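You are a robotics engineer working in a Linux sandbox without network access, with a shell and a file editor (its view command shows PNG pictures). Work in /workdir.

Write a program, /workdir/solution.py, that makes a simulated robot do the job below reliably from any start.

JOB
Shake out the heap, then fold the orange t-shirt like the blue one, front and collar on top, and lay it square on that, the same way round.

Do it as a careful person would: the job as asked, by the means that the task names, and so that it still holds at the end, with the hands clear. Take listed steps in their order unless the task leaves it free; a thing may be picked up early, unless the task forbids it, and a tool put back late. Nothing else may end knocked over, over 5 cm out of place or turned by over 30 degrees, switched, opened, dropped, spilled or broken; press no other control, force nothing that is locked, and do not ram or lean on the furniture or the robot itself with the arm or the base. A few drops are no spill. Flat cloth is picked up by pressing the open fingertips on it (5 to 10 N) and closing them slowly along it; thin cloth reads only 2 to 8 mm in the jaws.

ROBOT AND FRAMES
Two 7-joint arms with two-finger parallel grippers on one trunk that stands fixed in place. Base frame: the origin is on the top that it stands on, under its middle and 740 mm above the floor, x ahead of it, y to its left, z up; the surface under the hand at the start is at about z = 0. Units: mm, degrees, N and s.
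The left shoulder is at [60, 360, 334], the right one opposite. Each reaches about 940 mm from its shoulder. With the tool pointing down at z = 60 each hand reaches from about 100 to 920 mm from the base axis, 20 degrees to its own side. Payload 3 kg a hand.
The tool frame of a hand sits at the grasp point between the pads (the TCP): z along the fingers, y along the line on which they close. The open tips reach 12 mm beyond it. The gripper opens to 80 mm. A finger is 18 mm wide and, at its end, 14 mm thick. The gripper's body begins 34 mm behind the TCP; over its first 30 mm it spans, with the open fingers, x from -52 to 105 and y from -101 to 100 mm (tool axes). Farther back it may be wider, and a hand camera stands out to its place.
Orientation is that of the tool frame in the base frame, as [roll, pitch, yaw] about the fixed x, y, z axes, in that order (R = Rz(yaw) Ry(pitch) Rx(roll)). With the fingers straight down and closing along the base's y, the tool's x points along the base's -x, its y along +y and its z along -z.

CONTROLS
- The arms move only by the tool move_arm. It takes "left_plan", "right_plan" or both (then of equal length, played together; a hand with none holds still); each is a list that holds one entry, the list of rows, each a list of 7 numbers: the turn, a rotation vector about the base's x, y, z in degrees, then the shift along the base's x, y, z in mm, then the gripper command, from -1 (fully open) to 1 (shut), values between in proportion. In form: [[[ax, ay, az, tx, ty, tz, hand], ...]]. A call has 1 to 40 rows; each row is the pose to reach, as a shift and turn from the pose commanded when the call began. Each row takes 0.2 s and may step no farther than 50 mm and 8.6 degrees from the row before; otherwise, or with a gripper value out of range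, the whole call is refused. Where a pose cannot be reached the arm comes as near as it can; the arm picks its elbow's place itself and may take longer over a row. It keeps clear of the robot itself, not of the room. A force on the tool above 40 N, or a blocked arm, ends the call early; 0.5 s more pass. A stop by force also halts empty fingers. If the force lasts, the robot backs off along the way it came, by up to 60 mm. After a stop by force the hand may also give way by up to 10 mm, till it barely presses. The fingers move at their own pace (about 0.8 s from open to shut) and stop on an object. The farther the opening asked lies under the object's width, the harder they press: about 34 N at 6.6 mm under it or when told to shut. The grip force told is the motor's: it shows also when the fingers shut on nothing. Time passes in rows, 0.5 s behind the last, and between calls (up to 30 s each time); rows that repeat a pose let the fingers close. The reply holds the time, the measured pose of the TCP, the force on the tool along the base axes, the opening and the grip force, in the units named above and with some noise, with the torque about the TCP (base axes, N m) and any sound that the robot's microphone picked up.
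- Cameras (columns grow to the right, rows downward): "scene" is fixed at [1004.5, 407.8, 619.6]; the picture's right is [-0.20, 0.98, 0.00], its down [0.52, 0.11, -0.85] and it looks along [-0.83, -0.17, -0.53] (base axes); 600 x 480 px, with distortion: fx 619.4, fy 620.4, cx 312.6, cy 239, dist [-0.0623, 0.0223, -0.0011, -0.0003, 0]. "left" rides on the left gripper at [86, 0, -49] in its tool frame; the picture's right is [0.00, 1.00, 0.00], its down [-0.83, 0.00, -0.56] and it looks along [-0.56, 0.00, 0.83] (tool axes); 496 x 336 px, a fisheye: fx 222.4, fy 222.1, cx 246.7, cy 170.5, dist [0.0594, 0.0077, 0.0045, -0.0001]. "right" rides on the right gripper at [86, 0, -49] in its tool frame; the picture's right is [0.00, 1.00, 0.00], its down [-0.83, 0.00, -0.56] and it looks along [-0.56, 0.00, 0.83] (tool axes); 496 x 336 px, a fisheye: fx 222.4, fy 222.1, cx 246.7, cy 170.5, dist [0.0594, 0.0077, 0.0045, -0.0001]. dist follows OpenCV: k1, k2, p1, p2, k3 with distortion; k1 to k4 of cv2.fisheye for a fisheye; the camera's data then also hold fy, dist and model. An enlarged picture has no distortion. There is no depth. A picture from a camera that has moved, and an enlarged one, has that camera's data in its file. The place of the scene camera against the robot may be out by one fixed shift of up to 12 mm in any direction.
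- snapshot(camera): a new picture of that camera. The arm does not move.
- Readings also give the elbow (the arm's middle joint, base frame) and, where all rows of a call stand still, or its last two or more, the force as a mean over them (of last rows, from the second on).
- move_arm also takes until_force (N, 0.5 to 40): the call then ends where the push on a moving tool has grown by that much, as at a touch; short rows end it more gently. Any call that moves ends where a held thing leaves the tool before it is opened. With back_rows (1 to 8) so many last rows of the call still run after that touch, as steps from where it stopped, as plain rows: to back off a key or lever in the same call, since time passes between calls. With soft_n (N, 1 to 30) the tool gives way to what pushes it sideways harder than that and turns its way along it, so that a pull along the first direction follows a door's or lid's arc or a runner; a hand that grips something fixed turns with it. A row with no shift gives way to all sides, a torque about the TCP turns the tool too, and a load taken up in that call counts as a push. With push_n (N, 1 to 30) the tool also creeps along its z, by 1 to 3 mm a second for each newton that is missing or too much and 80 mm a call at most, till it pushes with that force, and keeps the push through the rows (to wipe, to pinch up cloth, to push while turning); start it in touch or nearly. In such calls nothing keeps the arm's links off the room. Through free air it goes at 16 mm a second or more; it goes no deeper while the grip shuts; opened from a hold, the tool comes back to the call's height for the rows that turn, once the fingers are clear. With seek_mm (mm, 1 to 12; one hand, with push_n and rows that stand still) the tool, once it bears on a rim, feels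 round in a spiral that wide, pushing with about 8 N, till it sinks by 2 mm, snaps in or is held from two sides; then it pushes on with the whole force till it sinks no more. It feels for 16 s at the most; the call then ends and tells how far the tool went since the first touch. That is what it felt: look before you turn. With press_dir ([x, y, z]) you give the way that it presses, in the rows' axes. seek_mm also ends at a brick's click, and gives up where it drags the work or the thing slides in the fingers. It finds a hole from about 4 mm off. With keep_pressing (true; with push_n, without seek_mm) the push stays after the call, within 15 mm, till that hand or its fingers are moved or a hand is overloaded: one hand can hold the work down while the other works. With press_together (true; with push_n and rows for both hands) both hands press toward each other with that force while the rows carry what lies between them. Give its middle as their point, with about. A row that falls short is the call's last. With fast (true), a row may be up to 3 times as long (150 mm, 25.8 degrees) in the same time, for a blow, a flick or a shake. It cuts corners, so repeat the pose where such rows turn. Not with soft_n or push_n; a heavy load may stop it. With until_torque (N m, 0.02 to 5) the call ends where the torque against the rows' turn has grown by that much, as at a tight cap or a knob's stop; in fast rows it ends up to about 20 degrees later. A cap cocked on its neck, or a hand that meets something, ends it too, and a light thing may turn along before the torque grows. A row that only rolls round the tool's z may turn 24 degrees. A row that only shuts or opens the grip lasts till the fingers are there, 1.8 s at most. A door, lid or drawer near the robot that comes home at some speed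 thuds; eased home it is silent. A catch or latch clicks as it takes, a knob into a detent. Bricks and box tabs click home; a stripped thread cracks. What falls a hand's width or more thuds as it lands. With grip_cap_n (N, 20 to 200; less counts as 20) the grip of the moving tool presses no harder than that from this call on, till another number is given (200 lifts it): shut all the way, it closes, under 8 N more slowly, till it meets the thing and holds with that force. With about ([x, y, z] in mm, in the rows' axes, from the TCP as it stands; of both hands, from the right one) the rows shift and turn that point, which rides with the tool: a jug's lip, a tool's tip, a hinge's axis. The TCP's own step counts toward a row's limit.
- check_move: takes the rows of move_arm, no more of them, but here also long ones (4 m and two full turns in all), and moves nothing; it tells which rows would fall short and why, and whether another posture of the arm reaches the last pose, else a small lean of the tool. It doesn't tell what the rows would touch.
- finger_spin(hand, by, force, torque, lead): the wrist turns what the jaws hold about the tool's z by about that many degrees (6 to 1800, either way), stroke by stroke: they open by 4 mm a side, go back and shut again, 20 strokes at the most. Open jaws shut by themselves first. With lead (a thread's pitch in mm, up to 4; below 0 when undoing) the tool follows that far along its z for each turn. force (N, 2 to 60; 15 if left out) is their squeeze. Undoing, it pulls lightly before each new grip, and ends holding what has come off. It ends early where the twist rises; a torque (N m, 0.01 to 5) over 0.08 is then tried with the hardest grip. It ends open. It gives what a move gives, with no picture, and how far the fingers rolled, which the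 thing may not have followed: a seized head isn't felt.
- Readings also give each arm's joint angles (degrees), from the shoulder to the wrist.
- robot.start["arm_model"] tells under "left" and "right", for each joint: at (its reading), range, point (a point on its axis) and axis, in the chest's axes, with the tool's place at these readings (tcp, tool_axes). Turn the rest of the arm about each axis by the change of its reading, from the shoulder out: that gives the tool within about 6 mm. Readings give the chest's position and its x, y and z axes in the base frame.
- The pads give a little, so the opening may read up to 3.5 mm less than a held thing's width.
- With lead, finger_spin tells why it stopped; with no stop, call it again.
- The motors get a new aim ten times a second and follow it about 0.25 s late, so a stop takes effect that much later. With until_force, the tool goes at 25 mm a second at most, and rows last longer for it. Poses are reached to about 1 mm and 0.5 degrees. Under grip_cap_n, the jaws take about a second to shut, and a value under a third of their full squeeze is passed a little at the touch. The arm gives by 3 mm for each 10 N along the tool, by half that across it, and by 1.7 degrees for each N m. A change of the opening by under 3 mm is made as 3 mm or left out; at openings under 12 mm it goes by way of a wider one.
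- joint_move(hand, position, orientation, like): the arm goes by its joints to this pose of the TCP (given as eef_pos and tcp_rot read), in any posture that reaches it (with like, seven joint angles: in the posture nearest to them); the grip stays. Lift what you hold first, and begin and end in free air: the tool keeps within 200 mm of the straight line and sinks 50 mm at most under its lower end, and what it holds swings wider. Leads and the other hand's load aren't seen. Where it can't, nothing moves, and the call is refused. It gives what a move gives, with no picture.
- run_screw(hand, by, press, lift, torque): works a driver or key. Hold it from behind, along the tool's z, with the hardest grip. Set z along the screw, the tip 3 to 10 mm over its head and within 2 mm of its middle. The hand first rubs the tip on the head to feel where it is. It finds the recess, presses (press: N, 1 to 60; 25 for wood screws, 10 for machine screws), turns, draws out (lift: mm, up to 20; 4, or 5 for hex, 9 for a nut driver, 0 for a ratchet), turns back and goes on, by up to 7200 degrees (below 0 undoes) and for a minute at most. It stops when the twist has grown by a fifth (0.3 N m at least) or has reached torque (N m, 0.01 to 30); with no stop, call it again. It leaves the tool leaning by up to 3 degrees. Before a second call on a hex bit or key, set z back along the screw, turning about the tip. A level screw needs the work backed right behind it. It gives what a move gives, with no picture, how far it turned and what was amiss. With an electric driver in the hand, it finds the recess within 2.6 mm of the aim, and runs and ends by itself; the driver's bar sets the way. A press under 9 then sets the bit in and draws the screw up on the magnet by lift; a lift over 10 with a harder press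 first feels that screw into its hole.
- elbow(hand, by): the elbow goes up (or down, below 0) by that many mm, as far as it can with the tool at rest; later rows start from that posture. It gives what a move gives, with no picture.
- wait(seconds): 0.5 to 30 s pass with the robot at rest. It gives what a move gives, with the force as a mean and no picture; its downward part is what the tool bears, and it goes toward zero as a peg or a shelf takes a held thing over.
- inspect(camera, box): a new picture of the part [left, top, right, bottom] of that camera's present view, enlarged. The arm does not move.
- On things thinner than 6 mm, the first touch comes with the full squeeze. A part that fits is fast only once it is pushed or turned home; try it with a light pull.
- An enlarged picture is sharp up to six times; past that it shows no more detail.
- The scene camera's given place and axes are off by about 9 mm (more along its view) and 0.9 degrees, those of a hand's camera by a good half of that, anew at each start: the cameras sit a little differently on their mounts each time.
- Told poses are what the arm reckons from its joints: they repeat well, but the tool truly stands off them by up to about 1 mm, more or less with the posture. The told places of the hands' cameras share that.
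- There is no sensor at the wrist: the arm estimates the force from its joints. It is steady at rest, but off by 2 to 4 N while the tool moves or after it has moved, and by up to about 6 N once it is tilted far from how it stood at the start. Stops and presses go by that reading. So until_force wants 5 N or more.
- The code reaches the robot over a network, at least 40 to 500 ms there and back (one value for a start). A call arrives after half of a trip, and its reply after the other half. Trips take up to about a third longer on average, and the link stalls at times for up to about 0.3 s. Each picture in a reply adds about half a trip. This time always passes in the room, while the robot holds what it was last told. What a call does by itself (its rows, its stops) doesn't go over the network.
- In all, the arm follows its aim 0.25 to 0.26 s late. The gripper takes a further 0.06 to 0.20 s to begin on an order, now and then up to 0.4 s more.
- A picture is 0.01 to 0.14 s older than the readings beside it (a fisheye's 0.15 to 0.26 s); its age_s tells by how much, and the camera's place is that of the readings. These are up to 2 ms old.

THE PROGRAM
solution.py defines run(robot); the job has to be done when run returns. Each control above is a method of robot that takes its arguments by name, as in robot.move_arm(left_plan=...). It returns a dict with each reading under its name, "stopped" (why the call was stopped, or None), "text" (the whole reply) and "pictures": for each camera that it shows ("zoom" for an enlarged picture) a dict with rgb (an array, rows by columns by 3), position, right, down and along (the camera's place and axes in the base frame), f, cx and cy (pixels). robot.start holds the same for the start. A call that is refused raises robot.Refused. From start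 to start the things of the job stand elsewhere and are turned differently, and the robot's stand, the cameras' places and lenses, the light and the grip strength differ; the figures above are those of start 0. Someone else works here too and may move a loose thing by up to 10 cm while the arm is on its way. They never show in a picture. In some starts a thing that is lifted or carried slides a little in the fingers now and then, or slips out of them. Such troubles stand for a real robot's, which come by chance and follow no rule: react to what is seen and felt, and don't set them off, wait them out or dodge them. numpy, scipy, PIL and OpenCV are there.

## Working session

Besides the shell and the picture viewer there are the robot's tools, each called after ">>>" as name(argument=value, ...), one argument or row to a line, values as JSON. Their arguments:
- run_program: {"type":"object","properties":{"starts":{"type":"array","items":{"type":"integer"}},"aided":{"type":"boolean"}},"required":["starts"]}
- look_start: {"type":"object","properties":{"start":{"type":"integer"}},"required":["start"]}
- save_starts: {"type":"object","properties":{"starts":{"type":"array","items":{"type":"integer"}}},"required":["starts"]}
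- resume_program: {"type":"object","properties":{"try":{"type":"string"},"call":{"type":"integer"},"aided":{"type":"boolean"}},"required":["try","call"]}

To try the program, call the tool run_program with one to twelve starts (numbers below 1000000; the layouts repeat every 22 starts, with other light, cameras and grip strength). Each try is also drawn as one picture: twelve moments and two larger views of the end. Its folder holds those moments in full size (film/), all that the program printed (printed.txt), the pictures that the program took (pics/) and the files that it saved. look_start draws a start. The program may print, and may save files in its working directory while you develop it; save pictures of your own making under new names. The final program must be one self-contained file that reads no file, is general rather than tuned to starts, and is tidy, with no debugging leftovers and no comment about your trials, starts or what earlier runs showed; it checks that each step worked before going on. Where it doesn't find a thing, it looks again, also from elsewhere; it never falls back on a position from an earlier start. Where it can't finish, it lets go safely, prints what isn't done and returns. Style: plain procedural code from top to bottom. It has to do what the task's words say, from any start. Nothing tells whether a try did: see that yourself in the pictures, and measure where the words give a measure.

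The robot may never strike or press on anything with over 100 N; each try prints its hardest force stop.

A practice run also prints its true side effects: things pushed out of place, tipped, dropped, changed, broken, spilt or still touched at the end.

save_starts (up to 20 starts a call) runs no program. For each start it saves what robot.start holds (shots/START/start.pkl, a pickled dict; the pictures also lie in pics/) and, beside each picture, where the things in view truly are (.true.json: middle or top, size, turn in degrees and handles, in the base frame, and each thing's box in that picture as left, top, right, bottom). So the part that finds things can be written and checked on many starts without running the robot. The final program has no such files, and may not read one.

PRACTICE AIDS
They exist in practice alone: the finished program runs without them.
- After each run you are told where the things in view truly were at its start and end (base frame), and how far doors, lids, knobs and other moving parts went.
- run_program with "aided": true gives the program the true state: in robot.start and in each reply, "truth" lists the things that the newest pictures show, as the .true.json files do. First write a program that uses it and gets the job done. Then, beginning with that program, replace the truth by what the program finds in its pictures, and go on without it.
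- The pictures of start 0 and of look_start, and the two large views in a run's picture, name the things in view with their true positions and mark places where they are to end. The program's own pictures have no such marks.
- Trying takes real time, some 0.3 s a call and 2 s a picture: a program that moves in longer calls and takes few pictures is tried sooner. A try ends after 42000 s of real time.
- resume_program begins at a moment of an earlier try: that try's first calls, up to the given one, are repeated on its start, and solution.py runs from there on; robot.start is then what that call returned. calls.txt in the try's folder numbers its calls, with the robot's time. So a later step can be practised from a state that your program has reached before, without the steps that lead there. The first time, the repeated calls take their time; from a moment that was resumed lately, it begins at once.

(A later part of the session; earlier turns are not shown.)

```bash
cd /workdir && cat dev/parts/3_sight.py dev/parts/4_cloth.py
```

```text
# ---------------------------------------------------------------- seeing

def camera_axes(picture):
    return np.array([picture["right"], picture["down"], picture["along"]], float).T


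def corrected(picture):
    """The picture with its camera's place and axes put right."""
    error, axes = scene["camera_error"][HANDS.index(picture["hand"])], camera_axes(picture)
    right, down, along = (axes @ Rotation.from_rotvec(error[3:], degrees=True).as_matrix()).T
    return {**picture, "position": picture["position"] + axes @ error[:3], "right": right, "down": down, "along": along}


def from_above(picture, z, grid=GRID):
    """The logarithm of a hand camera's colours at the grid's places; nan where it does not see them."""
    x, y, depth = np.moveaxis((in_space(grid, z) - picture["position"]) @ camera_axes(picture), -1, 0)
    angle = np.arctan2(np.hypot(x, y), depth)
    spread = angle * np.polyval([*picture["dist"][3::-1], 1], angle**2) / (np.hypot(x, y) + 1e-9)
    u, v = picture["cx"] + picture["f"] * x * spread, picture["cy"] + picture["fy"] * y * spread
    rgb = cv2.GaussianBlur(picture["rgb"].astype("f4"), (0, 0), 0.6)
    colours = np.log(cv2.remap(rgb, u.astype("f4"), v.astype("f4"), cv2.INTER_LINEAR) + 4)
    clear_of_fingers = v < picture["cy"] + 58 + picture["shut"] * np.clip(1.3 * (abs(u - picture["cx"]) - 45), 0, 55)
    colours[~(clear_of_fingers & (v > 1) & (u > 1) & (u < rgb.shape[1] - 2) & (angle < 1.02))] = np.nan
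    return colours


def warmth(colours):
    return colours[..., 0] - colours[..., 2]


def redness(colours):
    return colours[..., 0] - 1.5 * colours[..., 1] + 0.5 * colours[..., 2]


def pale(colours):
    warm = cv2.GaussianBlur(warmth(colours), (0, 0), 0.7)
    return cleaned((warm < 0.55) & (warm > -0.05) & ~grown(warm < -0.2, 8), 4)


def disc(mm):
    return cv2.getStructuringElement(cv2.MORPH_ELLIPSE, (2 * round(mm / CELL) + 1,) * 2)


def grown(mask, mm):
    return cv2.dilate(mask.astype("u1"), disc(mm)) > 0


def cleaned(mask, mm):
    return cv2.morphologyEx(mask.astype("u1"), cv2.MORPH_OPEN, disc(mm)) > 0


def value_at(image, p):
    cell = (np.asarray(p) - GRID[0, 0]) / CELL
    return image[np.clip(np.rint(cell.real).astype(int), 0, GRID.shape[0] - 1),
                 np.clip(np.rint(cell.imag).astype(int), 0, GRID.shape[1] - 1)]


def area(mask):
    return mask.sum() * CELL**2


def blobs(mask):
    """The mask's separate parts with their holes filled, the largest first."""
    contours = cv2.findContours(mask.astype("u1"), cv2.RETR_EXTERNAL, cv2.CHAIN_APPROX_NONE)[0]
    return [cv2.drawContours(np.zeros(mask.shape, "u1"), [c], 0, 1, -1) > 0
            for c in sorted(contours, key=cv2.contourArea, reverse=True)[:4]]


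def even_outline(corners, smooth=1):
    """Points about 6 mm apart along a closed polygon, with their outward normals."""
    corners = np.r_[corners, corners[0]]
    way = np.r_[0, np.cumsum(abs(np.diff(corners)))]
    points = np.interp(np.linspace(0, way[-1], max(int(way[-1] / 6), 8), endpoint=False), way, corners)
    normals = unit(np.roll(points, -smooth) - np.roll(points, smooth)) / 1j
    return points, normals * np.sign((points.conj() * normals).real.sum())


def outline(mask):
    contour = max(cv2.findContours(mask.astype("u1"), cv2.RETR_EXTERNAL, cv2.CHAIN_APPROX_NONE)[0], key=len)
    points, normals = even_outline(GRID[contour[:, 0, 1], contour[:, 0, 0]], 2)
    return points + normals * CELL / 2, normals


def pattern(half):
    """The points and normals of a symmetric piece of outline that is open at its near end."""
    corners = mirrored(half)
    points, normals = even_outline(corners)
    return part_of((points, normals), (abs(points.real - corners[-1].real) > 1) | (abs(points.imag) > corners[-1].imag))


def part_of(edge, chosen):
    return edge[0][chosen], edge[1][chosen]


def misfit(edge, model, frame):
    """Distances between seen points (rows) and model points (columns); large where they face apart."""
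    facing = (edge[1][:, None] / (model[1] * frame[1])).real
    return abs(edge[0][:, None] - place(frame, model[0])) + 100 * over(0.85 - facing)


def refine(edge, model, frame):
    """Slides and turns the frame till the model lies on the nearest parts of the seen edge."""
    origin, direction = frame
    for reach in (16, 12, 9, 7, 5, 5):
        distances = misfit(edge, model, (origin, direction))
        nearest, weight = distances.argmin(1), np.exp(-(distances.min(1) / reach) ** 2 / 4)
        points, normals = place((origin, direction), model[0][nearest]), model[1][nearest] * direction
        pivot = np.average(points, weights=weight + 1e-9)
        slopes = np.c_[normals.real, normals.imag, (1j * (points - pivot) / normals).real / 100] * weight[:, None]
        gaps = ((edge[0] - points) / normals).real * weight
        x, y, turn = np.linalg.solve(slopes.T @ slopes + 0.3 * np.eye(3), slopes.T @ gaps)
        origin = pivot + x + 1j * y + (origin - pivot) * np.exp(1j * turn / 100)
        direction = direction * np.exp(1j * turn / 100)
    return origin, direction


def fits(edge, model, directions, count):
    """Frames in which the model lies on much of the seen edge, found by voting."""
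    found, middle = [], edge[0].mean()
    for direction in directions:
        i, j = np.nonzero((edge[1][:, None] / (model[1] * direction)).real > 0.96)
        cells = (edge[0][i] - model[0][j] * direction - middle) / 6 + 100 + 100j
        votes = np.histogram2d(cells.real, cells.imag, 200, [[0, 200]] * 2)[0]
        votes = cv2.GaussianBlur(votes, (0, 0), 1)
        x, y = np.unravel_index(votes.argmax(), votes.shape)
        found.append((votes.max(), middle + 6 * (x - 99.5 + 1j * (y - 99.5)), direction))
    peaks = []
    for _, origin, direction in sorted(found, key=lambda f: -f[0]):
        if all(abs(origin - o) + 200 * abs(direction - d) > 60 for o, d in peaks):
            peaks.append((origin, direction))
    return [refine(edge, model, frame) for frame in peaks[:count]]


def matched(edge, model, frame, tolerance=8):
    """For each model point, how well (0 to 1) the seen edge runs through it."""
    return np.exp(-(over(misfit(edge, model, frame).min(0) - 3) / tolerance) ** 2)


def grain_matches(pictures):
    """Pairs of rays (two picture numbers, two directions in their cameras) that meet the same wood grain."""
    grains = []
    for picture in pictures:
        colours = from_above(picture, 0)
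        wood = (warmth(colours) > 0.35) & (redness(colours) < 0.27)
        grey = np.nan_to_num(colours.mean(-1), nan=4)
        grain = cv2.GaussianBlur(grey, (0, 0), 0.5) - cv2.GaussianBlur(grey, (0, 0), 4)
        grain /= np.sqrt(cv2.GaussianBlur(grain**2, (0, 0), 8) + 1e-4)
        wood &= (abs(GRID.real - 380) < 430) & (abs(GRID.imag) < 680)
        grains.append((np.clip(128 + 45 * grain, 0, 255).astype("u1"), ~grown(~wood, 28)))
    pairs = []
    for i, j in zip(*np.triu_indices(len(pictures), 1)):
        both = (grains[i][1] & grains[j][1]).astype("u1")
        spots = cv2.goodFeaturesToTrack(grains[i][0], 150, 0.01, 12, mask=both, blockSize=15)
        for u, v in [] if spots is None else spots[:, 0].astype(int):
            window, patch = grains[j][0][v - 21:v + 22, u - 21:u + 22], grains[i][0][v - 13:v + 14, u - 13:u + 14]
            score = cv2.matchTemplate(window, patch, cv2.TM_CCOEFF_NORMED)
            a, b = np.unravel_index(score.argmax(), score.shape)
            if score[a, b] < 0.55 or min(a, b) < 1 or max(a, b) > 15:
                continue
            peak = score[a - 1:a + 2, b - 1:b + 2]
            da, db = np.gradient(peak)
            mixed = (da[1, 2] - da[1, 0]) / 2
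            bend = [[np.diff(peak[:, 1], 2)[0], mixed], [mixed, np.diff(peak[1], 2)[0]]]
            if np.linalg.eigvalsh(bend).max() < -0.015:
                shift = CELL * flat([a - 8, b - 8] - np.linalg.solve(bend, [da[1, 1], db[1, 1]]))
                rays = [(in_space(p, 0) - pictures[k]["position"]) @ camera_axes(pictures[k])
                        for k, p in ((i, GRID[v, u]), (j, GRID[v, u] + shift))]
                pairs.append([i, j, *rays[0], *rays[1]])
    return np.array(pairs).reshape(-1, 8)


def calibrate(pictures):
    """Finds how the hand cameras sit on their mounts, so that all pictures agree on the table's grain."""
    def disagreement(error, pairs, scale):
        scene["camera_error"] = error.reshape(2, 6)
        views = [corrected(p) for p in pictures]
        places, axes = np.array([v["position"] for v in views]), np.array([camera_axes(v) for v in views])
        hits = []
        for k, ray in ((pairs[:, 0].astype(int), pairs[:, 2:5]), (pairs[:, 1].astype(int), pairs[:, 5:])):
            ray = np.einsum("nij,nj->ni", axes[k], ray)
            hits.append(places[k, :2] - ray[:, :2] * places[k, 2:] / ray[:, 2:])
        return np.r_[(hits[0] - hits[1]).ravel() / scale, error / np.tile([4, 4, 6, 0.5, 0.5, 0.5], 2)]

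    scene["camera_error"] = np.zeros((2, 6))
    for scale in (3, 1):
        pairs = grain_matches([corrected(p) for p in pictures])
        best = least_squares(disagreement, scene["camera_error"].ravel(), loss="cauchy", args=(pairs, scale))
        scene["camera_error"] = best.x.reshape(2, 6)


def median_seen(views):
    """The median over the views that see a place; 0 where none does."""
    views = np.sort(views, 0)
    count = np.isfinite(views).sum(0, keepdims=True)
    middle = [np.take_along_axis(views, k, 0)[0] for k in (over(count - 1) // 2, count // 2)]
    return np.nan_to_num(np.mean(middle, 0))


def find_pile(pictures):
    """Finds the blue shirt, its height from the pictures' parallax and its collar from outline and seam."""
    model, guess = even_outline(mirrored(FOLDED)), 30
    views = [from_above(p, guess) for p in pictures]
    best = (0.6, None)
    for blob in blobs(cleaned(median_seen([warmth(v) for v in views]) < -0.1, 10)):
        edge = outline(blob)
        for frame in fits(edge, model, heading(np.arange(0, 360, 5)), 1):
            best = max(best, (matched(edge, model, frame).mean(), blob), key=lambda b: b[0])
    if best[1] is None:
        return False
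    near = grown(best[1], 25)
    whole = [k for k, v in enumerate(views) if np.isfinite(v[near]).all()
             and 0.85 < area(near & (warmth(v) < -0.1)) / area(best[1]) < 1.2]
    if not whole:
        return False
    slopes, places = [[0, 0, 0.05]], [0.05 * guess]
    for k in whole:
        middle, eye = GRID[near & (warmth(views[k]) < -0.1)].mean(), np.array(pictures[k]["position"])
        lean = (flat(eye) - middle) / (eye[2] - guess)
        slopes += [[1, 0, -lean.real], [0, 1, -lean.imag]]
        places += [(middle - lean * guess).real, (middle - lean * guess).imag]
    x, y, z = np.linalg.lstsq(slopes, places, rcond=None)[0]
    scene["pile_top"] = z + 13
    colours = median_seen([from_above(pictures[k], z + 8) for k in whole])
    edge = outline(blobs(cleaned(near & (warmth(colours) < -0.1), 10))[0])
    grey = cv2.GaussianBlur(colours.mean(-1), (0, 0), 1)

    def likeness(frame):
        seam = value_at(grey, place(frame, COLLAR - 14)) - value_at(grey, place(frame, COLLAR))
        return matched(edge, model, frame, 4).mean() + 3 * np.median(seam)

    first = fits(edge, model, heading(np.arange(0, 360, 5)), 1)[0]
    scene["pile"] = max((refine(edge, model, (x + 1j * y, first[1] * 1j**k)) for k in range(4)), key=likeness)
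    return True


def find_table(pictures):
    """Finds the table's four edges. One that does not show clearly is put just beyond what stands on it."""
    slopes = []
    for colours in (from_above(p, 0) for p in pictures):
        tints = cv2.GaussianBlur(np.dstack([warmth(colours), 2 * redness(colours), colours.mean(-1) / 2]), (0, 0), 1.3)
        slopes.append(np.gradient(tints, CELL, axis=(0, 1)))
    slope = flat(np.moveaxis(median_seen(slopes), 0, -1))
    strength = length(abs(slope))[..., 0]
    steep = strength > 0.002
    weight = np.minimum(strength[steep] / 0.006, 1) * CELL**2 / 12
    slope, points = slope[steep] / strength[steep][:, None], GRID[steep]
    standing = np.r_[list(SHOULDER.values()), place(scene["pile"], mirrored(FOLDED))]

    def edge_toward(normal):
        nearest = (standing / normal).real.max()
        beyond = (points / normal).real - nearest
        square_on = ((slope / normal).real ** 2).sum(1) ** 2
        lengths = np.bincount((beyond[beyond > 0] / 4).astype(int), (weight * square_on)[beyond > 0], 400)
        lengths = np.convolve(lengths, np.ones(3), "same") - np.convolve(lengths, np.ones(21) / 7, "same")
        return lengths.max(), nearest + (4 * lengths.argmax() + 2 if lengths.max() > 280 else 45)

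    def sides(angle):
        return np.array([edge_toward(heading(angle) * 1j**k) for k in range(4)])

    angle = max(np.arange(0, 90, 1.5), key=lambda a: sides(a)[:, 0].sum())
    angle = max(angle + np.arange(-1, 1.1, 0.5), key=lambda a: sides(a)[:, 0].sum())
    scene["table"] = heading(angle) * 1j ** np.arange(4), sides(angle)[:, 1]


def follow_pile(pictures):
    """Keeps the pile's place up to date from as much of its edge as shows."""
    points, normals = [], []
    for picture in pictures:
        colours = from_above(picture, scene["pile_top"] - 5)
        blue = cleaned((warmth(colours) < -0.1) & (abs(GRID - scene["pile"][0]) < 260), 5)
        blue &= outside(scene["table"], GRID) < 20
        for blob in blobs(blue):
            p, n = outline(blob)
            beside = value_at(colours, p + 9 * n)
            free = (redness(beside) < scene["wood"] + 0.1) & (warmth(beside) > 0.5) & (area(blob) > 1500)
            points, normals = np.r_[points, p[free]], np.r_[normals, n[free]]
    if len(points) > 40:
        edge, model = (points, normals), even_outline(mirrored(FOLDED))
        frames = fits(edge, model, scene["pile"][1] * heading(np.arange(-40, 41, 5)), 1)
        frames.append(refine(edge, model, scene["pile"]))
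        shares = [matched(edge, model, frame, 4).mean() for frame in frames]
        if max(shares) > 0.45:
            scene["pile"] = frames[int(shares[1] > shares[0] - 0.1)]


def find_shirt(colours):
    """What a view from above shows of the orange shirt, or None."""
    on_table = (outside(scene["table"], GRID) < -3) & (abs(GRID) > 70)
    for h in HANDS:
        on_table &= abs(GRID - SHOULDER[h]) > 105
    red, warm = (cv2.GaussianBlur(tint(colours), (0, 0), 0.7) for tint in (redness, warmth))
    wood = on_table & (warm > 0.5) & (red < 0.27)
    if area(wood) < 5000:
        return None
    scene["wood"] = np.median(red[wood])
    orange = cleaned(on_table & (red > scene["wood"] + 0.125) & (warm > red + 0.33), 2.5)
    parts = blobs(orange)
    if not parts or area(parts[0]) < 4000:
        return None
    near = grown(parts[0], 40)
    daisy = pale(colours) & near & (outside(convex_sides(GRID[orange & near]), GRID) < 0)
    mask = blobs(orange | grown(daisy, 4))[0]
    return {"mask": mask, "edge": outline(mask), "print": GRID[daisy & mask], "middle": GRID[mask].mean(),
            "blue beside": area(on_table & near & (warm < -0.1) & ~grown(mask, 26)), "whole": np.isfinite(red[grown(mask, 10)]).all()}


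def eye(p, z, yaw, tilt=22):
    """The pose that puts a hand's camera at this place, looking nearly straight down."""
    poses = pose(p, z, yaw, tilt * heading(yaw), 80)
    poses[..., :3] -= CAMERA @ tool_axes(poses)
    return poses


def snap(hands):
    now["reply"] = now["robot"].wait(seconds=0.5)
    return [{**now["robot"].snapshot(camera=h)["pictures"][h], "hand": h, "shut": h in shut_hands()} for h in hands]


def survey(turn=0):
    """Looks over the whole table from six places; gives the middle of the orange shirt, or None."""
    pictures = []
    for p, z, yaw, tilt in ((400 + 200j, 620, 0, 22), (430 + 400j, 500, -80, 22), (520 + 230j, 520, -165, 30)):
        travel({h: eye(p.real + 1j * SIDE[h] * (p.imag + 2 * turn), z, SIDE[h] * (yaw + turn), tilt) for h in HANDS})
        pictures += snap(HANDS)
    calibrate(pictures)
    pictures = [corrected(p) for p in pictures]
    if not find_pile(pictures):
        return None
    find_table(pictures)
    shirt = find_shirt(median_seen([from_above(p, 4) for p in pictures]))
    return shirt and shirt["middle"]


def view_of(p, z=520):
    """Looks down on p with an empty hand; gives its picture."""
    choices = []
    for h in HANDS:
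        if h not in shut_hands():
            poses = eye(p, z, -90 * SIDE[h] + np.arange(-120, 121, 15))
            effort = abs(poses[:, 3] - now[h][3]) + abs(p - SHOULDER[h]) - 30 * np.minimum(room({h: poses}), 25)
            effort += 40 * abs(lean_of(leaned(h, poses)) - lean_of(poses))
            choices.append((effort.min(), h, poses[effort.argmin()]))
    _, h, goal = min(choices, key=lambda c: c[0])
    travel({h: goal})
    return corrected(snap([h])[0])


def glance(p, z=520):
    """What a look down on p shows of the shirt, or None."""
    picture = view_of(p, z)
    follow_pile([picture])
    shirt = find_shirt(from_above(picture, height(p) + 18 if scene["lay"][0] == "folded" else height(GRID) + 4))
    if shirt:
        scene["shirt"] = shirt["middle"]
    return shirt


def look():
    """Looks at the shirt where it is thought to lie, and again till all of it is in view."""
    for z in (540, 580, 620):
        shirt = glance(scene["shirt"], z)
        if shirt and shirt["whole"]:
            break
    return shirt


# ---------------------------------------------------------------- handling cloth

def holding(hands, middle, z, angle, span=0, rolls=None):
    """Poses of shut hands that stand span apart along angle, with their cameras outward.

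    The wrists roll apart by rolls; without them, those of hands that are close together do as far as they easily can.
    """
    poses = {}
    for k, h in enumerate(hands):
        outward = SIDE[h] * heading(angle)
        p = middle + outward * span / 2
        roll = (len(hands) == 2) * (np.asarray(span) < 200) * np.clip((abs(p - SHOULDER[h]) + z - 390) / 8, 0, 10)
        lean = outward * (roll if rolls is None else rolls[k])
        poses[h] = pose(p, np.maximum(z, height(p, 5) + 22), angle - 90 - 90 * SIDE[h], lean)
    return poses


def descent(h, grip, opening, inward, levels):
    """Poses so far above a pinch, with the jaws so far open and the finger on the inward side over the grip."""
    grip, inward, opening = grip[..., None, :], np.asarray(inward)[..., None], np.atleast_1d(opening)
    p = flat(grip) - inward * opening / 2
    lean = lean_of(leaned(h, pose(p[..., :1], PINCH_Z, grip[..., 3], lean_of(grip))))
    slant = lean / heading(grip[..., 3])
    z = PINCH_Z + 0.13 * abs(slant.real) + np.radians(abs(slant.imag)) * (opening / 2 + 14)
    return pose(p, z + scene["pile_top"] * (off_pile(p[..., :1]) < -5) + levels, grip[..., 3], lean, opening)


def pinch_room(grips, opening, inward=0):
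    return room({h: descent(h, grip, opening, inward, [135, 60, 0]) for h, grip in grips.items()}).min(-1)


def holds(h, least=0.7):
    return h in shut_hands() and least < now["reply"][h + "_opening"]


def check_hold(hands):
    for h in hands:
        if not holds(h):
            raise RuntimeError(f"the {h} hand holds no cloth")


def pinch(grips, opening, inward=0, least=1.7, force=12):
    """Presses the open fingertips on the cloth and shuts them slowly; the one on the inward side stands still."""
    above = {h: descent(h, grip, opening, inward, [135, 42]) for h, grip in grips.items()}
    middle = np.mean([flat(p) for p in [*grips.values(), *(now[h] for h in shut_hands())]])
    aside = {h: unit(flat(grip) - middle) * over(150 - abs(flat(grip) - middle)) for h, grip in grips.items()}
    if pinch_room(grips, opening, inward) < -8:
        raise RuntimeError("no room for the pinch")
    travel({h: way[0] + pose(aside[h], 0, 0) for h, way in above.items()})
    go(above)
    gaps = np.r_[np.linspace(opening, 12, 5), 0, 0]
    for h, grip in grips.items():
        on_pile = above[h][1, 2] > 80
        levels, deeper = [25, 20, 15, 10, 6, 4, 2] + [0, -2, -4] * int(on_pile), 0
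        way = descent(h, grip, opening, inward, levels)
        for _ in range(3):
            go({h: way}, may_stop=True, anyway=True, until_force=9 if on_pile else force)
            level = levels[-1] - 2 + over(now["reply"][h + "_eef_pos"][2] - way[-1, 2] - 0.2) - deeper
            go({h: descent(h, grip, gaps, inward, level + (gaps == 0))}, may_stop=True, anyway=True)
            if holds(h, least) or level > 16:
                break
            deeper += -1 if now["reply"]["stopped"] else 0.6
            go({h: pose(flat(now[h]), now[h][2] + np.array([4, 4, 4]), grip[3], lean_of(now[h]), opening)}, anyway=True)
    check_hold(grips)


def let_go(hands, toward, opening, stroke=0, climb=0):
    """Opens with one finger standing still, strokes the cloth's edge flat and rises."""
    shifts = toward * (opening * np.array([0.25] + [0.5] * 6) + stroke * np.array([0, 0, 0, 0.5, 1, 1, 1]))
    rises = np.array([0, 0, 0, climb / 2, climb, 50, 110])
    gaps = opening * np.array([0.5] + [1] * 6)
    keep = [0, 1, 2, 3, 4, 5, 6] if stroke > 20 else [0, 1, 2, 4, 5, 6] if stroke else [0, 1, 2, 5, 6]
    go({h: pose(flat(now[h]) + shifts, now[h][2] + rises, now[h][3], lean_of(now[h]), gaps)[keep] for h in hands}, anyway=True)


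def rise(h):
    """Lifts an open hand off the cloth, away from the other hand and the trunk."""
    aside = np.r_[0, 70 * heading(np.arange(0, 360, 45))]
    ways = pose(flat(now[h]) + np.outer(aside, [0, 1]), now[h][2] + np.array([45, 120]), now[h][3], lean_of(now[h]), 34)
    go({h: ways[np.argmax(np.minimum(room({h: ways[:, 1]}, now), 70) - abs(aside) / 10)]}, 70, anyway=True)


def set_down(hands):
    """Lowers what these hands hold, opens them and lifts them clear."""
    ways = {}
    for h in hands:
        low = min(now[h][2], height(flat(now[h])) + 45)
        lean = unit(lean_of(now[h])) * min(abs(lean_of(now[h])), 12) * (abs(flat(now["left"] - now["right"])) < 200)
        ways[h] = pose(flat(now[h]), low, now[h][3], lean, np.array([0, 34, 34, 34]))
    if ways:
        if room(rows_through(ways, 45), now).min() < 0:
            travel({})
        go(ways, anyway=True)
    for h in ways:
        rise(h)


def lift(goals, speed):
    """Peels the held shirt off what it lies on and takes it to these poses. It must not drag over the pile."""
    start, end = (np.mean([flat(poses[h]) for h in goals]) for poses in (now, goals))
    along, choices = scene["shirt"] - start, []
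    for peel in (1.2, 0.8, 0.4, 0) if off_pile(start + along * np.arange(3)).min() < -10 else (0.4, 0):
        middle = start + peel * along * np.array([0.2, 0.75, 1, 0.5, 0]) + (end - start) * np.array([0, 0, 0, 0.5, 1])
        for share in np.array([[0, 0.1, 0.4, 0.7, 1], [0.2, 0.7, 1, 1, 1]]):
            ways = {}
            for h, goal in goals.items():
                first, last = flat(now[h]) - start + 1e-6, flat(goal) - end + 1e-6
                ways[h] = now[h] + np.outer(share, goal - now[h])
                z = now[h][2] + (goal[2] - now[h][2]) * np.array([0.15, 0.5, 1, 1, 1])
                ways[h][:, :3] = in_space(middle + first * (last / first) ** share, z)
            choices.append((min(room(rows_through(ways, speed), now)[1:].min(), -2), ways))
    go(max(choices, key=lambda c: c[0])[1], speed)
    check_hold(goals)


def push_pile(goal):
    """Slides the pile toward this frame by one push of open fingers, low against a side. False if it is there already.

    The hand leans back, so that only its fingertips touch.
    """
    pile, loaded, choices = scene["pile"], scene["lay"][0] == "folded", []
    miss, askew = local(pile, goal[0]), np.angle(goal[1] / pile[1], deg=True)
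    if abs(miss) <= PILE_SLACK and abs(askew) <= PILE_SKEW:
        return False
    share, z = np.r_[0, 0, 0, np.linspace(0, 1, 4)], np.array([140, 40, 20, 20, 20, 20, 20])
    postures = (1, 22, 0), (1, 34, 5), (1, 46 + 9j, 50), (1, 46 - 9j, 50), (-1, 14, 10 + 30 * loaded)
    for ahead, h, (facing, lean, cost) in itertools.product(1j ** np.arange(4), HANDS, postures):
        wanted = miss / ahead / np.ceil(abs(miss) / 210 + 0.01)
        far = max(wanted.real, min(4 * (abs(askew) - 10), 80), 25)
        step = ahead * (far + 1j * np.clip((miss / ahead).imag, -far / 5, far / 5))
        middle, turn = place(pile, share * step), share * np.clip(askew, -far / 5, far / 5)
        back = -ahead * pile[1] * heading(turn)
        yaw = yaw_for(h, pile[0] + 120 * back[0], facing * back[0]) + turn
        behind = 103 + 9 * abs(ahead.real) + np.array([35, 25, 25, 0, 0, 0, 0])
        way = pose(middle + back * behind, z + abs(lean.imag) / 5, yaw, lean * back, 80 - 3 * abs(lean.imag))
        spare, gain = min(room({h: way}, mind_pile=False).min(), 25), abs(miss) - abs(miss - step)
        cost += awkward(h, flat(way) + 6 * lean_of(way)).max() / 3 + abs(pile[0] - SHOULDER[h]) / 100
        cost += (0.5 + 3 * loaded) * abs(lean_of(leaned(h, way) - way))[1:].max()
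        cost += 2 * over(outside(scene["table"], middle[-1]) + 85) - (0.6 + 120 / far) * gain + luck(15)
        if spare > -12 and (gain > 0 or abs(askew) > PILE_SKEW):
            choices.append((spare - 5 * over(-spare) - cost, h, way, (middle[-1], pile[1] * heading(turn[-1])), back[-1]))
    if not choices:
        raise RuntimeError("no room to push the pile")
    _, h, way, after, back = max(choices, key=lambda c: c[0])
    travel({h: way[0]})
    scene.setdefault("home", pile)
    go({h: way[1]}, anyway=True)
    go({h: way[2:]}, 12, may_stop=True, anyway=True)
    scene["pile"], stopped = (after[0] + flat(now[h] - way[-1]), after[1]), now["reply"]["stopped"]
    go({h: now[h] + pose(back * np.array([25, 45]), np.array([0, 120]), 0)}, anyway=True)
    if loaded:
        scene["shirt"] = scene["pile"][0]
    else:
        follow_pile([view_of(scene["pile"][0])])
    if stopped:
        raise RuntimeError(stopped)
    return True


def recover(keep_hold):
    """After a hitch: opens the hands and lifts them clear. One that holds the shirt up may keep it."""
    now["reply"] = now["robot"].wait(seconds=0.5)
    take_bearings(HANDS)
    keeper = [h for h in HANDS if keep_hold and holds(h) and now[h][2] > 120][:1]
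    holders = [] if keeper else list(filter(holds, HANDS))
    for h in HANDS:
        try:
            if h in keeper:
                scene["shirt"] = flat(now[h])
            elif h not in holders and (now[h][6] == 0 or now[h][2] < 120):
                go({h: pose(flat(now[h]), now[h][2] + np.zeros(3), now[h][3], lean_of(now[h]), 34)}, anyway=True)
                rise(h)
            if h == HANDS[-1]:
                set_down(holders)
        except (RuntimeError, now["robot"].Refused) as hitch:
            print("while letting go:", hitch)


# ---------------------------------------------------------------- choosing places

def luck(amount, shape=None):
    """Chance, which grows with each hitch in a row, so that a step that failed is done another way."""
    return now["dice"].uniform(0, amount * scene["hitches"], shape)


def awkward(h, p):
    """How hard it is for this hand to work at p."""
    reach = abs(p - SHOULDER[h])
    cramped = over(310 - reach) + 2 * over(280 - reach) + 3 * over(260 - abs(p - SHOULDER[OTHER[h]]))
    return cramped + over(reach - 680) + over(170 - np.real(p))


def pair_cost(frame, spot):
    """How hard it is to work with the left hand at this spot of the frame and the right one opposite."""
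    askew = abs(np.angle(frame[1], deg=True))
    return awkward("left", place(frame, spot)) + awkward("right", place(frame, np.conj(spot))) + askew / 4


def crowding(frame, half, mind_pile=True):
    """The cost of a cloth of this half outline reaching onto the pile, against the arms or over the table's edge."""
    free = [-outside(scene["table"], GRID) - 5] + [abs(GRID - s) - 105 for s in SHOULDER.values()]
    free += [off_pile(GRID) - 15] * mind_pile
    rim = even_outline(mirrored(half))[0]
    points = place((frame[0][:, None], frame[1][:, None]), np.r_[rim[::4], (rim[::12] + rim.mean()) / 2, rim.mean()])
    depth = over(-value_at(np.min(free, 0), points)).max(1)
    return 5 * depth + depth**2 / 4


def spots(xs, ys, angles, lengths=0):
    """Every combination of a place, a direction and a length."""
    return [a.ravel() for a in np.meshgrid(xs[:, None] + 1j * ys, heading(angles), lengths)]


def best_lay(hands, frame, laid, cost, drop, span=0, halt=999):
    """The cheapest candidate for a lay that leaves the arms room: its index and the way of the hands.

    frame is where the shirt's free end comes to lie, pointing away from the hands, laid is how far they have room
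    to draw back and drop how high they begin.
    """
    for k in np.argsort(cost)[:1600].reshape(-1, 40):
        away, far = frame[1][k, None], laid[k, None]
        back = np.minimum(far, [-20, -65, 25, -20, 5, 110, halt, 999])
        z = (drop + 0 * laid)[k, None] - back + [95, 95, 95, 50, 0, 0, 0, 0]
        z[:, -1] = 30 if halt < 999 else 45
        spans = span - over(span - HEM_SPAN) * np.array([0, 0, 0, 0, 0, 0.7, 1, 1])
        angle = pair_angle(away * (1j if len(hands) == 2 else -SIDE[hands[0]]))
        ways = holding(hands, frame[0][k, None] - away * back, z, angle, spans)
        spare = (room(ways, PARK) + [0, 10, 10, 0, 0, 0, 0, 0]).min(-1)
        if spare.max() > 6:
            best = np.argmin(cost[k] + over(20 - spare) + 1e4 * (spare <= 6))
            return k[best], {h: way[best] for h, way in ways.items()}
    raise RuntimeError("no room to lay the shirt")
```

```bash
cd /workdir && cat dev/parts/5_spread.py
```

```text
# ---------------------------------------------------------------- shaking out

def shake_and_lay(ways):
    """Lifts the held shirt, shakes it and lays its free end out flat; the hands keep their hold."""
    scene["lay"] = None, None
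    travel({})
    lift({h: way[0] for h, way in ways.items()}, 90)
    go({h: way[[2, 1] * 3 + [0] * 5] for h, way in ways.items()}, 135)
    go({h: way[3:-1] for h, way in ways.items()})
    scene["shirt"] = np.mean([flat(way[4:]) for way in ways.values()])
    check_hold(ways)


def lay_in_line(h):
    """Lays the shirt that hangs from this hand in a line, with its lowest tip toward the other hand."""
    end, away, laid = spots(np.arange(160, 401, 20), SIDE[h] * np.arange(20, 261, 20),
                            -90 * SIDE[h] + np.arange(-45, 46, 7.5), 270)
    frame = (end + away * laid, away)
    cost = crowding(frame, [100 + 70j, -300 + 70j]) / 2 + 2 * awkward(OTHER[h], place(frame, 66)) + awkward(h, end) / 2
    cost += abs(frame[0] - 280 + 50j * SIDE[h]) / 3
    k, ways = best_lay([h], frame, laid, cost, TIP_DROP)
    shake_and_lay(ways)
    return part_of(frame, k)


def toward_trunk(lengths, aside):
    """Candidates for a lay with both hands that ends before the trunk: frames, lengths and costs."""
    end, away, laid = spots(np.arange(110, 321, 15), np.arange(-aside, aside + 1, 15), np.arange(-45, 46, 7.5), lengths)
    return (end + away * laid, away), laid, lengths.max() - laid + 0.15 * pair_cost((end, away), 130j)


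def look_ahead(lay):
    """What the two hands that hold the shirt see of its laid end, each on its side; the strip between is filled in."""
    q, hand = local(lay, GRID), local(lay, flat(now["left"]))
    grid = place(lay, q.real + 1j * np.where(q.imag > 0, 1, -1) * np.maximum(abs(q.imag), 45))
    left, right = (from_above(corrected(p), height(grid) + 4, grid) for p in snap(HANDS))
    colours = np.where(q.imag[..., None] * hand.imag > 0, left, right)
    colours[q.real < hand.real + 25] = np.nan
    return find_shirt(colours)


def lay_by_tips(span):
    """Lays out what hangs below the two held tips; gives the frame of that and what the hands see of it."""
    frame, laid, cost = toward_trunk(np.array([120, 135, 150]), 90)
    cost += crowding(frame, [28, 28 + 150j, -90 + 170j, -190 + 170j]) + pair_cost(frame, -30 + 128j)
    cost += 2 * abs(np.angle(frame[1], deg=True)) + abs(frame[0].imag) / 2
    k, ways = best_lay(HANDS, frame, laid, cost, TIPS_DROP, span)
    shake_and_lay(ways)
    return part_of(frame, k), look_ahead(part_of(frame, k))


def lay_way(frame, size=190, span=2 * GRIP_ASIDE, rolls=None):
    """The two hands' way that lays the folded shirt of this length on a pile in this frame, collar first."""
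    origin, direction = np.asarray(frame[0])[..., None], np.asarray(frame[1])[..., None]
    share = np.array([1, 1, 1, 0.5, 0, 0])
    along = size * (share - 0.5) + [42, 42, -8, 16, 38, 18]
    z = scene["pile_top"] + size * share + [33, -7, -27, 16, 58, 38]
    tilt = pose(0, 0, 0, -direction * np.array([0, 0, 0, 7, 18, 24]))
    ways = holding(HANDS, origin + direction * along, z, pair_angle(direction / 1j), span + 3, rolls)
    return {h: way + tilt for h, way in ways.items()}


def plan_hem_lay():
    """The best lay by the hem (its frame, its length and the hands' way), and where it needs the pile.

    The shirt lies either clear of the pile or with its neck on the pile's middle.
    The cost tells how well the hands will then get at sleeves, hem, waist and pile.
    """
    frame, laid, cost = toward_trunk(np.arange(HEM_ROOM - 45, HEM_ROOM + 1, 15), 180)
    half, pile = [-55, 8 + 72j, -35 + 195j, -85 + 220j, -170 + 195j, -250 + 145j], scene["pile"]
    cost += pair_cost(frame, -160 + 62j) + pair_cost(frame, -40 + 62j) - 0.4 * (HEM_ROOM - laid)
    cost += sum(4 * over(315 - abs(place(frame, -328 + 62j * SIDE[h]) - SHOULDER[h])) for h in HANDS)
    for sleeve in (-102 + 170j, -102 - 170j):
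        cost += np.minimum(*(awkward(h, place(frame, sleeve)) for h in HANDS))
    beside = crowding(frame, half) + 1.3 * over(35 - off_pile(frame[0])) + 20 * over(3 - room(lay_way(pile)).min())
    turned = -heading(np.clip(np.angle(-pile[1], deg=True), -62, 62))
    slide = abs(place(frame, 15) - pile[0])
    upon = crowding(frame, half, False) + PILE_COST + slide / 2 + 3 * over(400 * abs(turned - pile[1]) - slide - 20)
    upon += (slide > PILE_SLACK) * (SLIDE_COST + 10 * over(outside(scene["table"], place(frame, 15)) + 90))
    best = np.argsort(cost + np.minimum(beside, upon))[:400]
    frame, on_pile = (frame[0][best], frame[1][best]), (upon < beside)[best]
    grips = holding(HANDS, place(frame, -332 + 12 * on_pile), 0, pair_angle(1j * frame[1]), 2 * GRIP_ASIDE)
    cost = (cost + np.minimum(beside, upon))[best] + 12 * over(6 - pinch_room(grips, 28, frame[1]))
    cost += on_pile * 10 * over(10 - room(lay_way((place(frame, 15), turned))).min(-1))
    k, ways = best_lay(HANDS, frame, laid[best], cost, HEM_DROP + scene["pile_top"] * on_pile, HEM_SPAN, 220)
    return (part_of(frame, k), laid[best][k], ways), (place(frame, 15)[k], turned) if on_pile[k] else pile


def lay_by_hem(grips, inward, lay, laid, ways):
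    """Takes the hem's corners and lays the whole shirt out with its collar away from the robot."""
    pinch(grips, 28, inward)
    shake_and_lay(ways)
    taut = HEM_DROP - 22 - 0.7 * height(place(lay, -35), 5)
    back = min(laid - 12, taut)
    ends = holding(HANDS, place(lay, -np.array([back, laid])), 30, pair_angle(1j * lay[1]), HEM_SPAN)
    for h, (end, last) in ends.items():
        lean = lean_of(leaned(h, last))
        ends[h] = pose(flat(end), 20 + 0.42 * abs(lean), end[3], lean)
    go(ends)
    let_go(HANDS, -lay[1], 24, min(laid - 12 - back, 48))
    scene["lay"] = "by the hem", lay


def best_grip(h, spot, inward):
    """A grip for this spot, across the inward direction if there is room for that, and its margin."""
    grips = holding([h], spot, 0, GRIP_ANGLES)
    spare = pinch_room(grips, 40)
    k = np.argmax(np.minimum(spare, 20) - abs(GRIP_ANGLES - 90) / 30 + 5 * abs((heading(GRIP_ANGLES) / inward).real))
    return {h: grips[h][k]}, spare[k]


def take(hands, spot, inward):
    """Pinches this spot with the first of these hands that has room; gives that hand."""
    for h in hands:
        grip, spare = best_grip(h, spot, inward)
        if spare > 0:
            pinch(grip, 40)
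            return h
    raise RuntimeError("the shirt is out of reach")


def just_inside(shirt, tip):
    """A spot on the cloth just inside this point of its outline, and the direction that leads there."""
    inward = unit(GRID[shirt["mask"] & (abs(GRID - tip) < 45)].mean() - tip)
    return tip + 24 * inward, inward


def outermost(shirt, frame, around, outward, within):
    """The outline's outermost point near this place of the frame."""
    points = local(frame, shirt["edge"][0])
    return shirt["edge"][0][np.argmax((points / outward).real - 100 * over(abs(points - around) - within))]


def best_fit(shirt, model, directions):
    frame = fits(shirt["edge"], model, directions, 1)[0]
    return matched(shirt["edge"], model, frame).mean(), frame


def face_up(shirt, around):
    return np.sum(abs(shirt["print"] - around) < 70) * CELL**2 > 600


def edge_along(shirt, frame, start, direction):
    """How far the cloth reaches from a point of the frame in this direction."""
    steps = np.arange(0, 400.0)
    on_cloth = value_at(shirt["mask"], place(frame, start + direction * steps))
    return steps[on_cloth.argmin()]


def pair_grips(shirt, frame, asides, inset):
    """Grips for both hands at these places across the frame, just inside the far edge, and their inward direction."""
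    left, right = (place(frame, 1j * s - 70 - inset + edge_along(shirt, frame, 1j * s - 70, 1)) for s in asides)
    return holding(HANDS, (left + right) / 2, 0, pair_angle(left - right), abs(left - right)), 1j * unit(left - right)


def hem_fit(shirt, lay):
    return best_fit(shirt, pattern(HEM), lay[1] * heading(np.arange(-36, 37, 3)))


def flat_hem(shirt, lay):
    """The grips for the hem's corners and their inward direction, if the hem lies flat there; else None."""
    share, frame = hem_fit(shirt, lay)
    if share < 0.78 or area(shirt["mask"]) < 46500:
        return None
    asides = [side * (np.clip(edge_along(shirt, frame, -24, 1j * side), 125, 160) - 18) for side in (1, -1)]
    grips, inward = pair_grips(shirt, frame, asides, 32)
    return (grips, inward) if pinch_room(grips, 28, inward) > -3 else None


def nearest_first(spot):
    return sorted(HANDS, key=lambda h: awkward(h, spot) + abs(spot - SHOULDER[h]) / 20)


def take_tip(shirt, merit):
    """Takes the shirt by the point of its outline with the most merit, if that is a sound place to pinch."""
    points, normals = shirt["edge"]
    inside = points - 24 * normals
    unsound = over(outside(scene["table"], points) + 30) + 3 * over(40 - abs(off_pile(inside) - 5))
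    unsound += np.minimum(*(awkward(h, inside) for h in HANDS))
    spot, inward = just_inside(shirt, points[np.argmax(merit - unsound + luck(40, len(points)))])
    take(nearest_first(spot), spot, inward)


def take_sleeve(shirt, frame, crosswise):
    """Takes the shirt that lies in this frame by a sleeve. Taken crosswise, it will come to lie the other side up."""
    choices = []
    for h in HANDS:
        side = 1j * SIDE[h] * (-1 if crosswise else 1)
        spot, inward = just_inside(shirt, outermost(shirt, frame, -120 + 185 * side, side, 70))
        choices.append((min(best_grip(h, spot, inward)[1], 20) + abs(local(frame, spot).imag) / 5, h, spot, inward))
    _, h, spot, inward = max(choices, key=lambda c: c[0])
    take([h], spot, inward)


def pass_on(h):
    """Lays out the shirt that hangs from this hand and takes its lowest tip. If both then hold a tip, goes on with both."""
    line = lay_in_line(h)
    shirt = glance(line[0])
    if shirt is None:
        raise RuntimeError("the shirt is out of sight")
    tip = outermost(shirt, line, -80, 1, 220)
    spot, inward = just_inside(shirt, tip)
    if local(line, tip).real > -15 and best_grip(OTHER[h], spot, inward)[1] > 0:
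        return spread(take([OTHER[h]], spot, inward))
    set_down([h])
    take(nearest_first(spot), spot, inward)


def spread(newest):
    """Trades the two held tips for the corners that hang lowest, till the hem lies flat before the hands."""
    span = TIPS_SPAN
    for trades in range(4):
        lay, shirt = lay_by_tips(span)
        if shirt is None:
            break
        if hem_fit(shirt, lay)[0] > 0.75:
            set_down(HANDS)
            return scene.update(lay=("by two tips", lay))
        points = local(lay, shirt["edge"][0])
        blunt = value_at(cv2.filter2D(shirt["mask"].astype("f4"), -1, disc(60) / disc(60).sum()), shirt["edge"][0])
        corner = np.argmax(points.real + 0.3 * abs(points.imag) - 9 * over(-105 - points.real) - 200 * blunt)
        h = HANDS[int(points[corner].imag < 0)]
        spot, inward = just_inside(shirt, shirt["edge"][0][corner])
        if trades == 3 or best_grip(h, spot, inward)[1] <= 0:
            break
        set_down([h])
        newest = take([h], spot, inward)
        between = np.hypot(TIPS_DROP + points[corner].real - 24, span / 2 + abs(points[corner].imag))
        span = np.clip(between - 30, 200, TIPS_SPAN)
    set_down([OTHER[newest]])
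```

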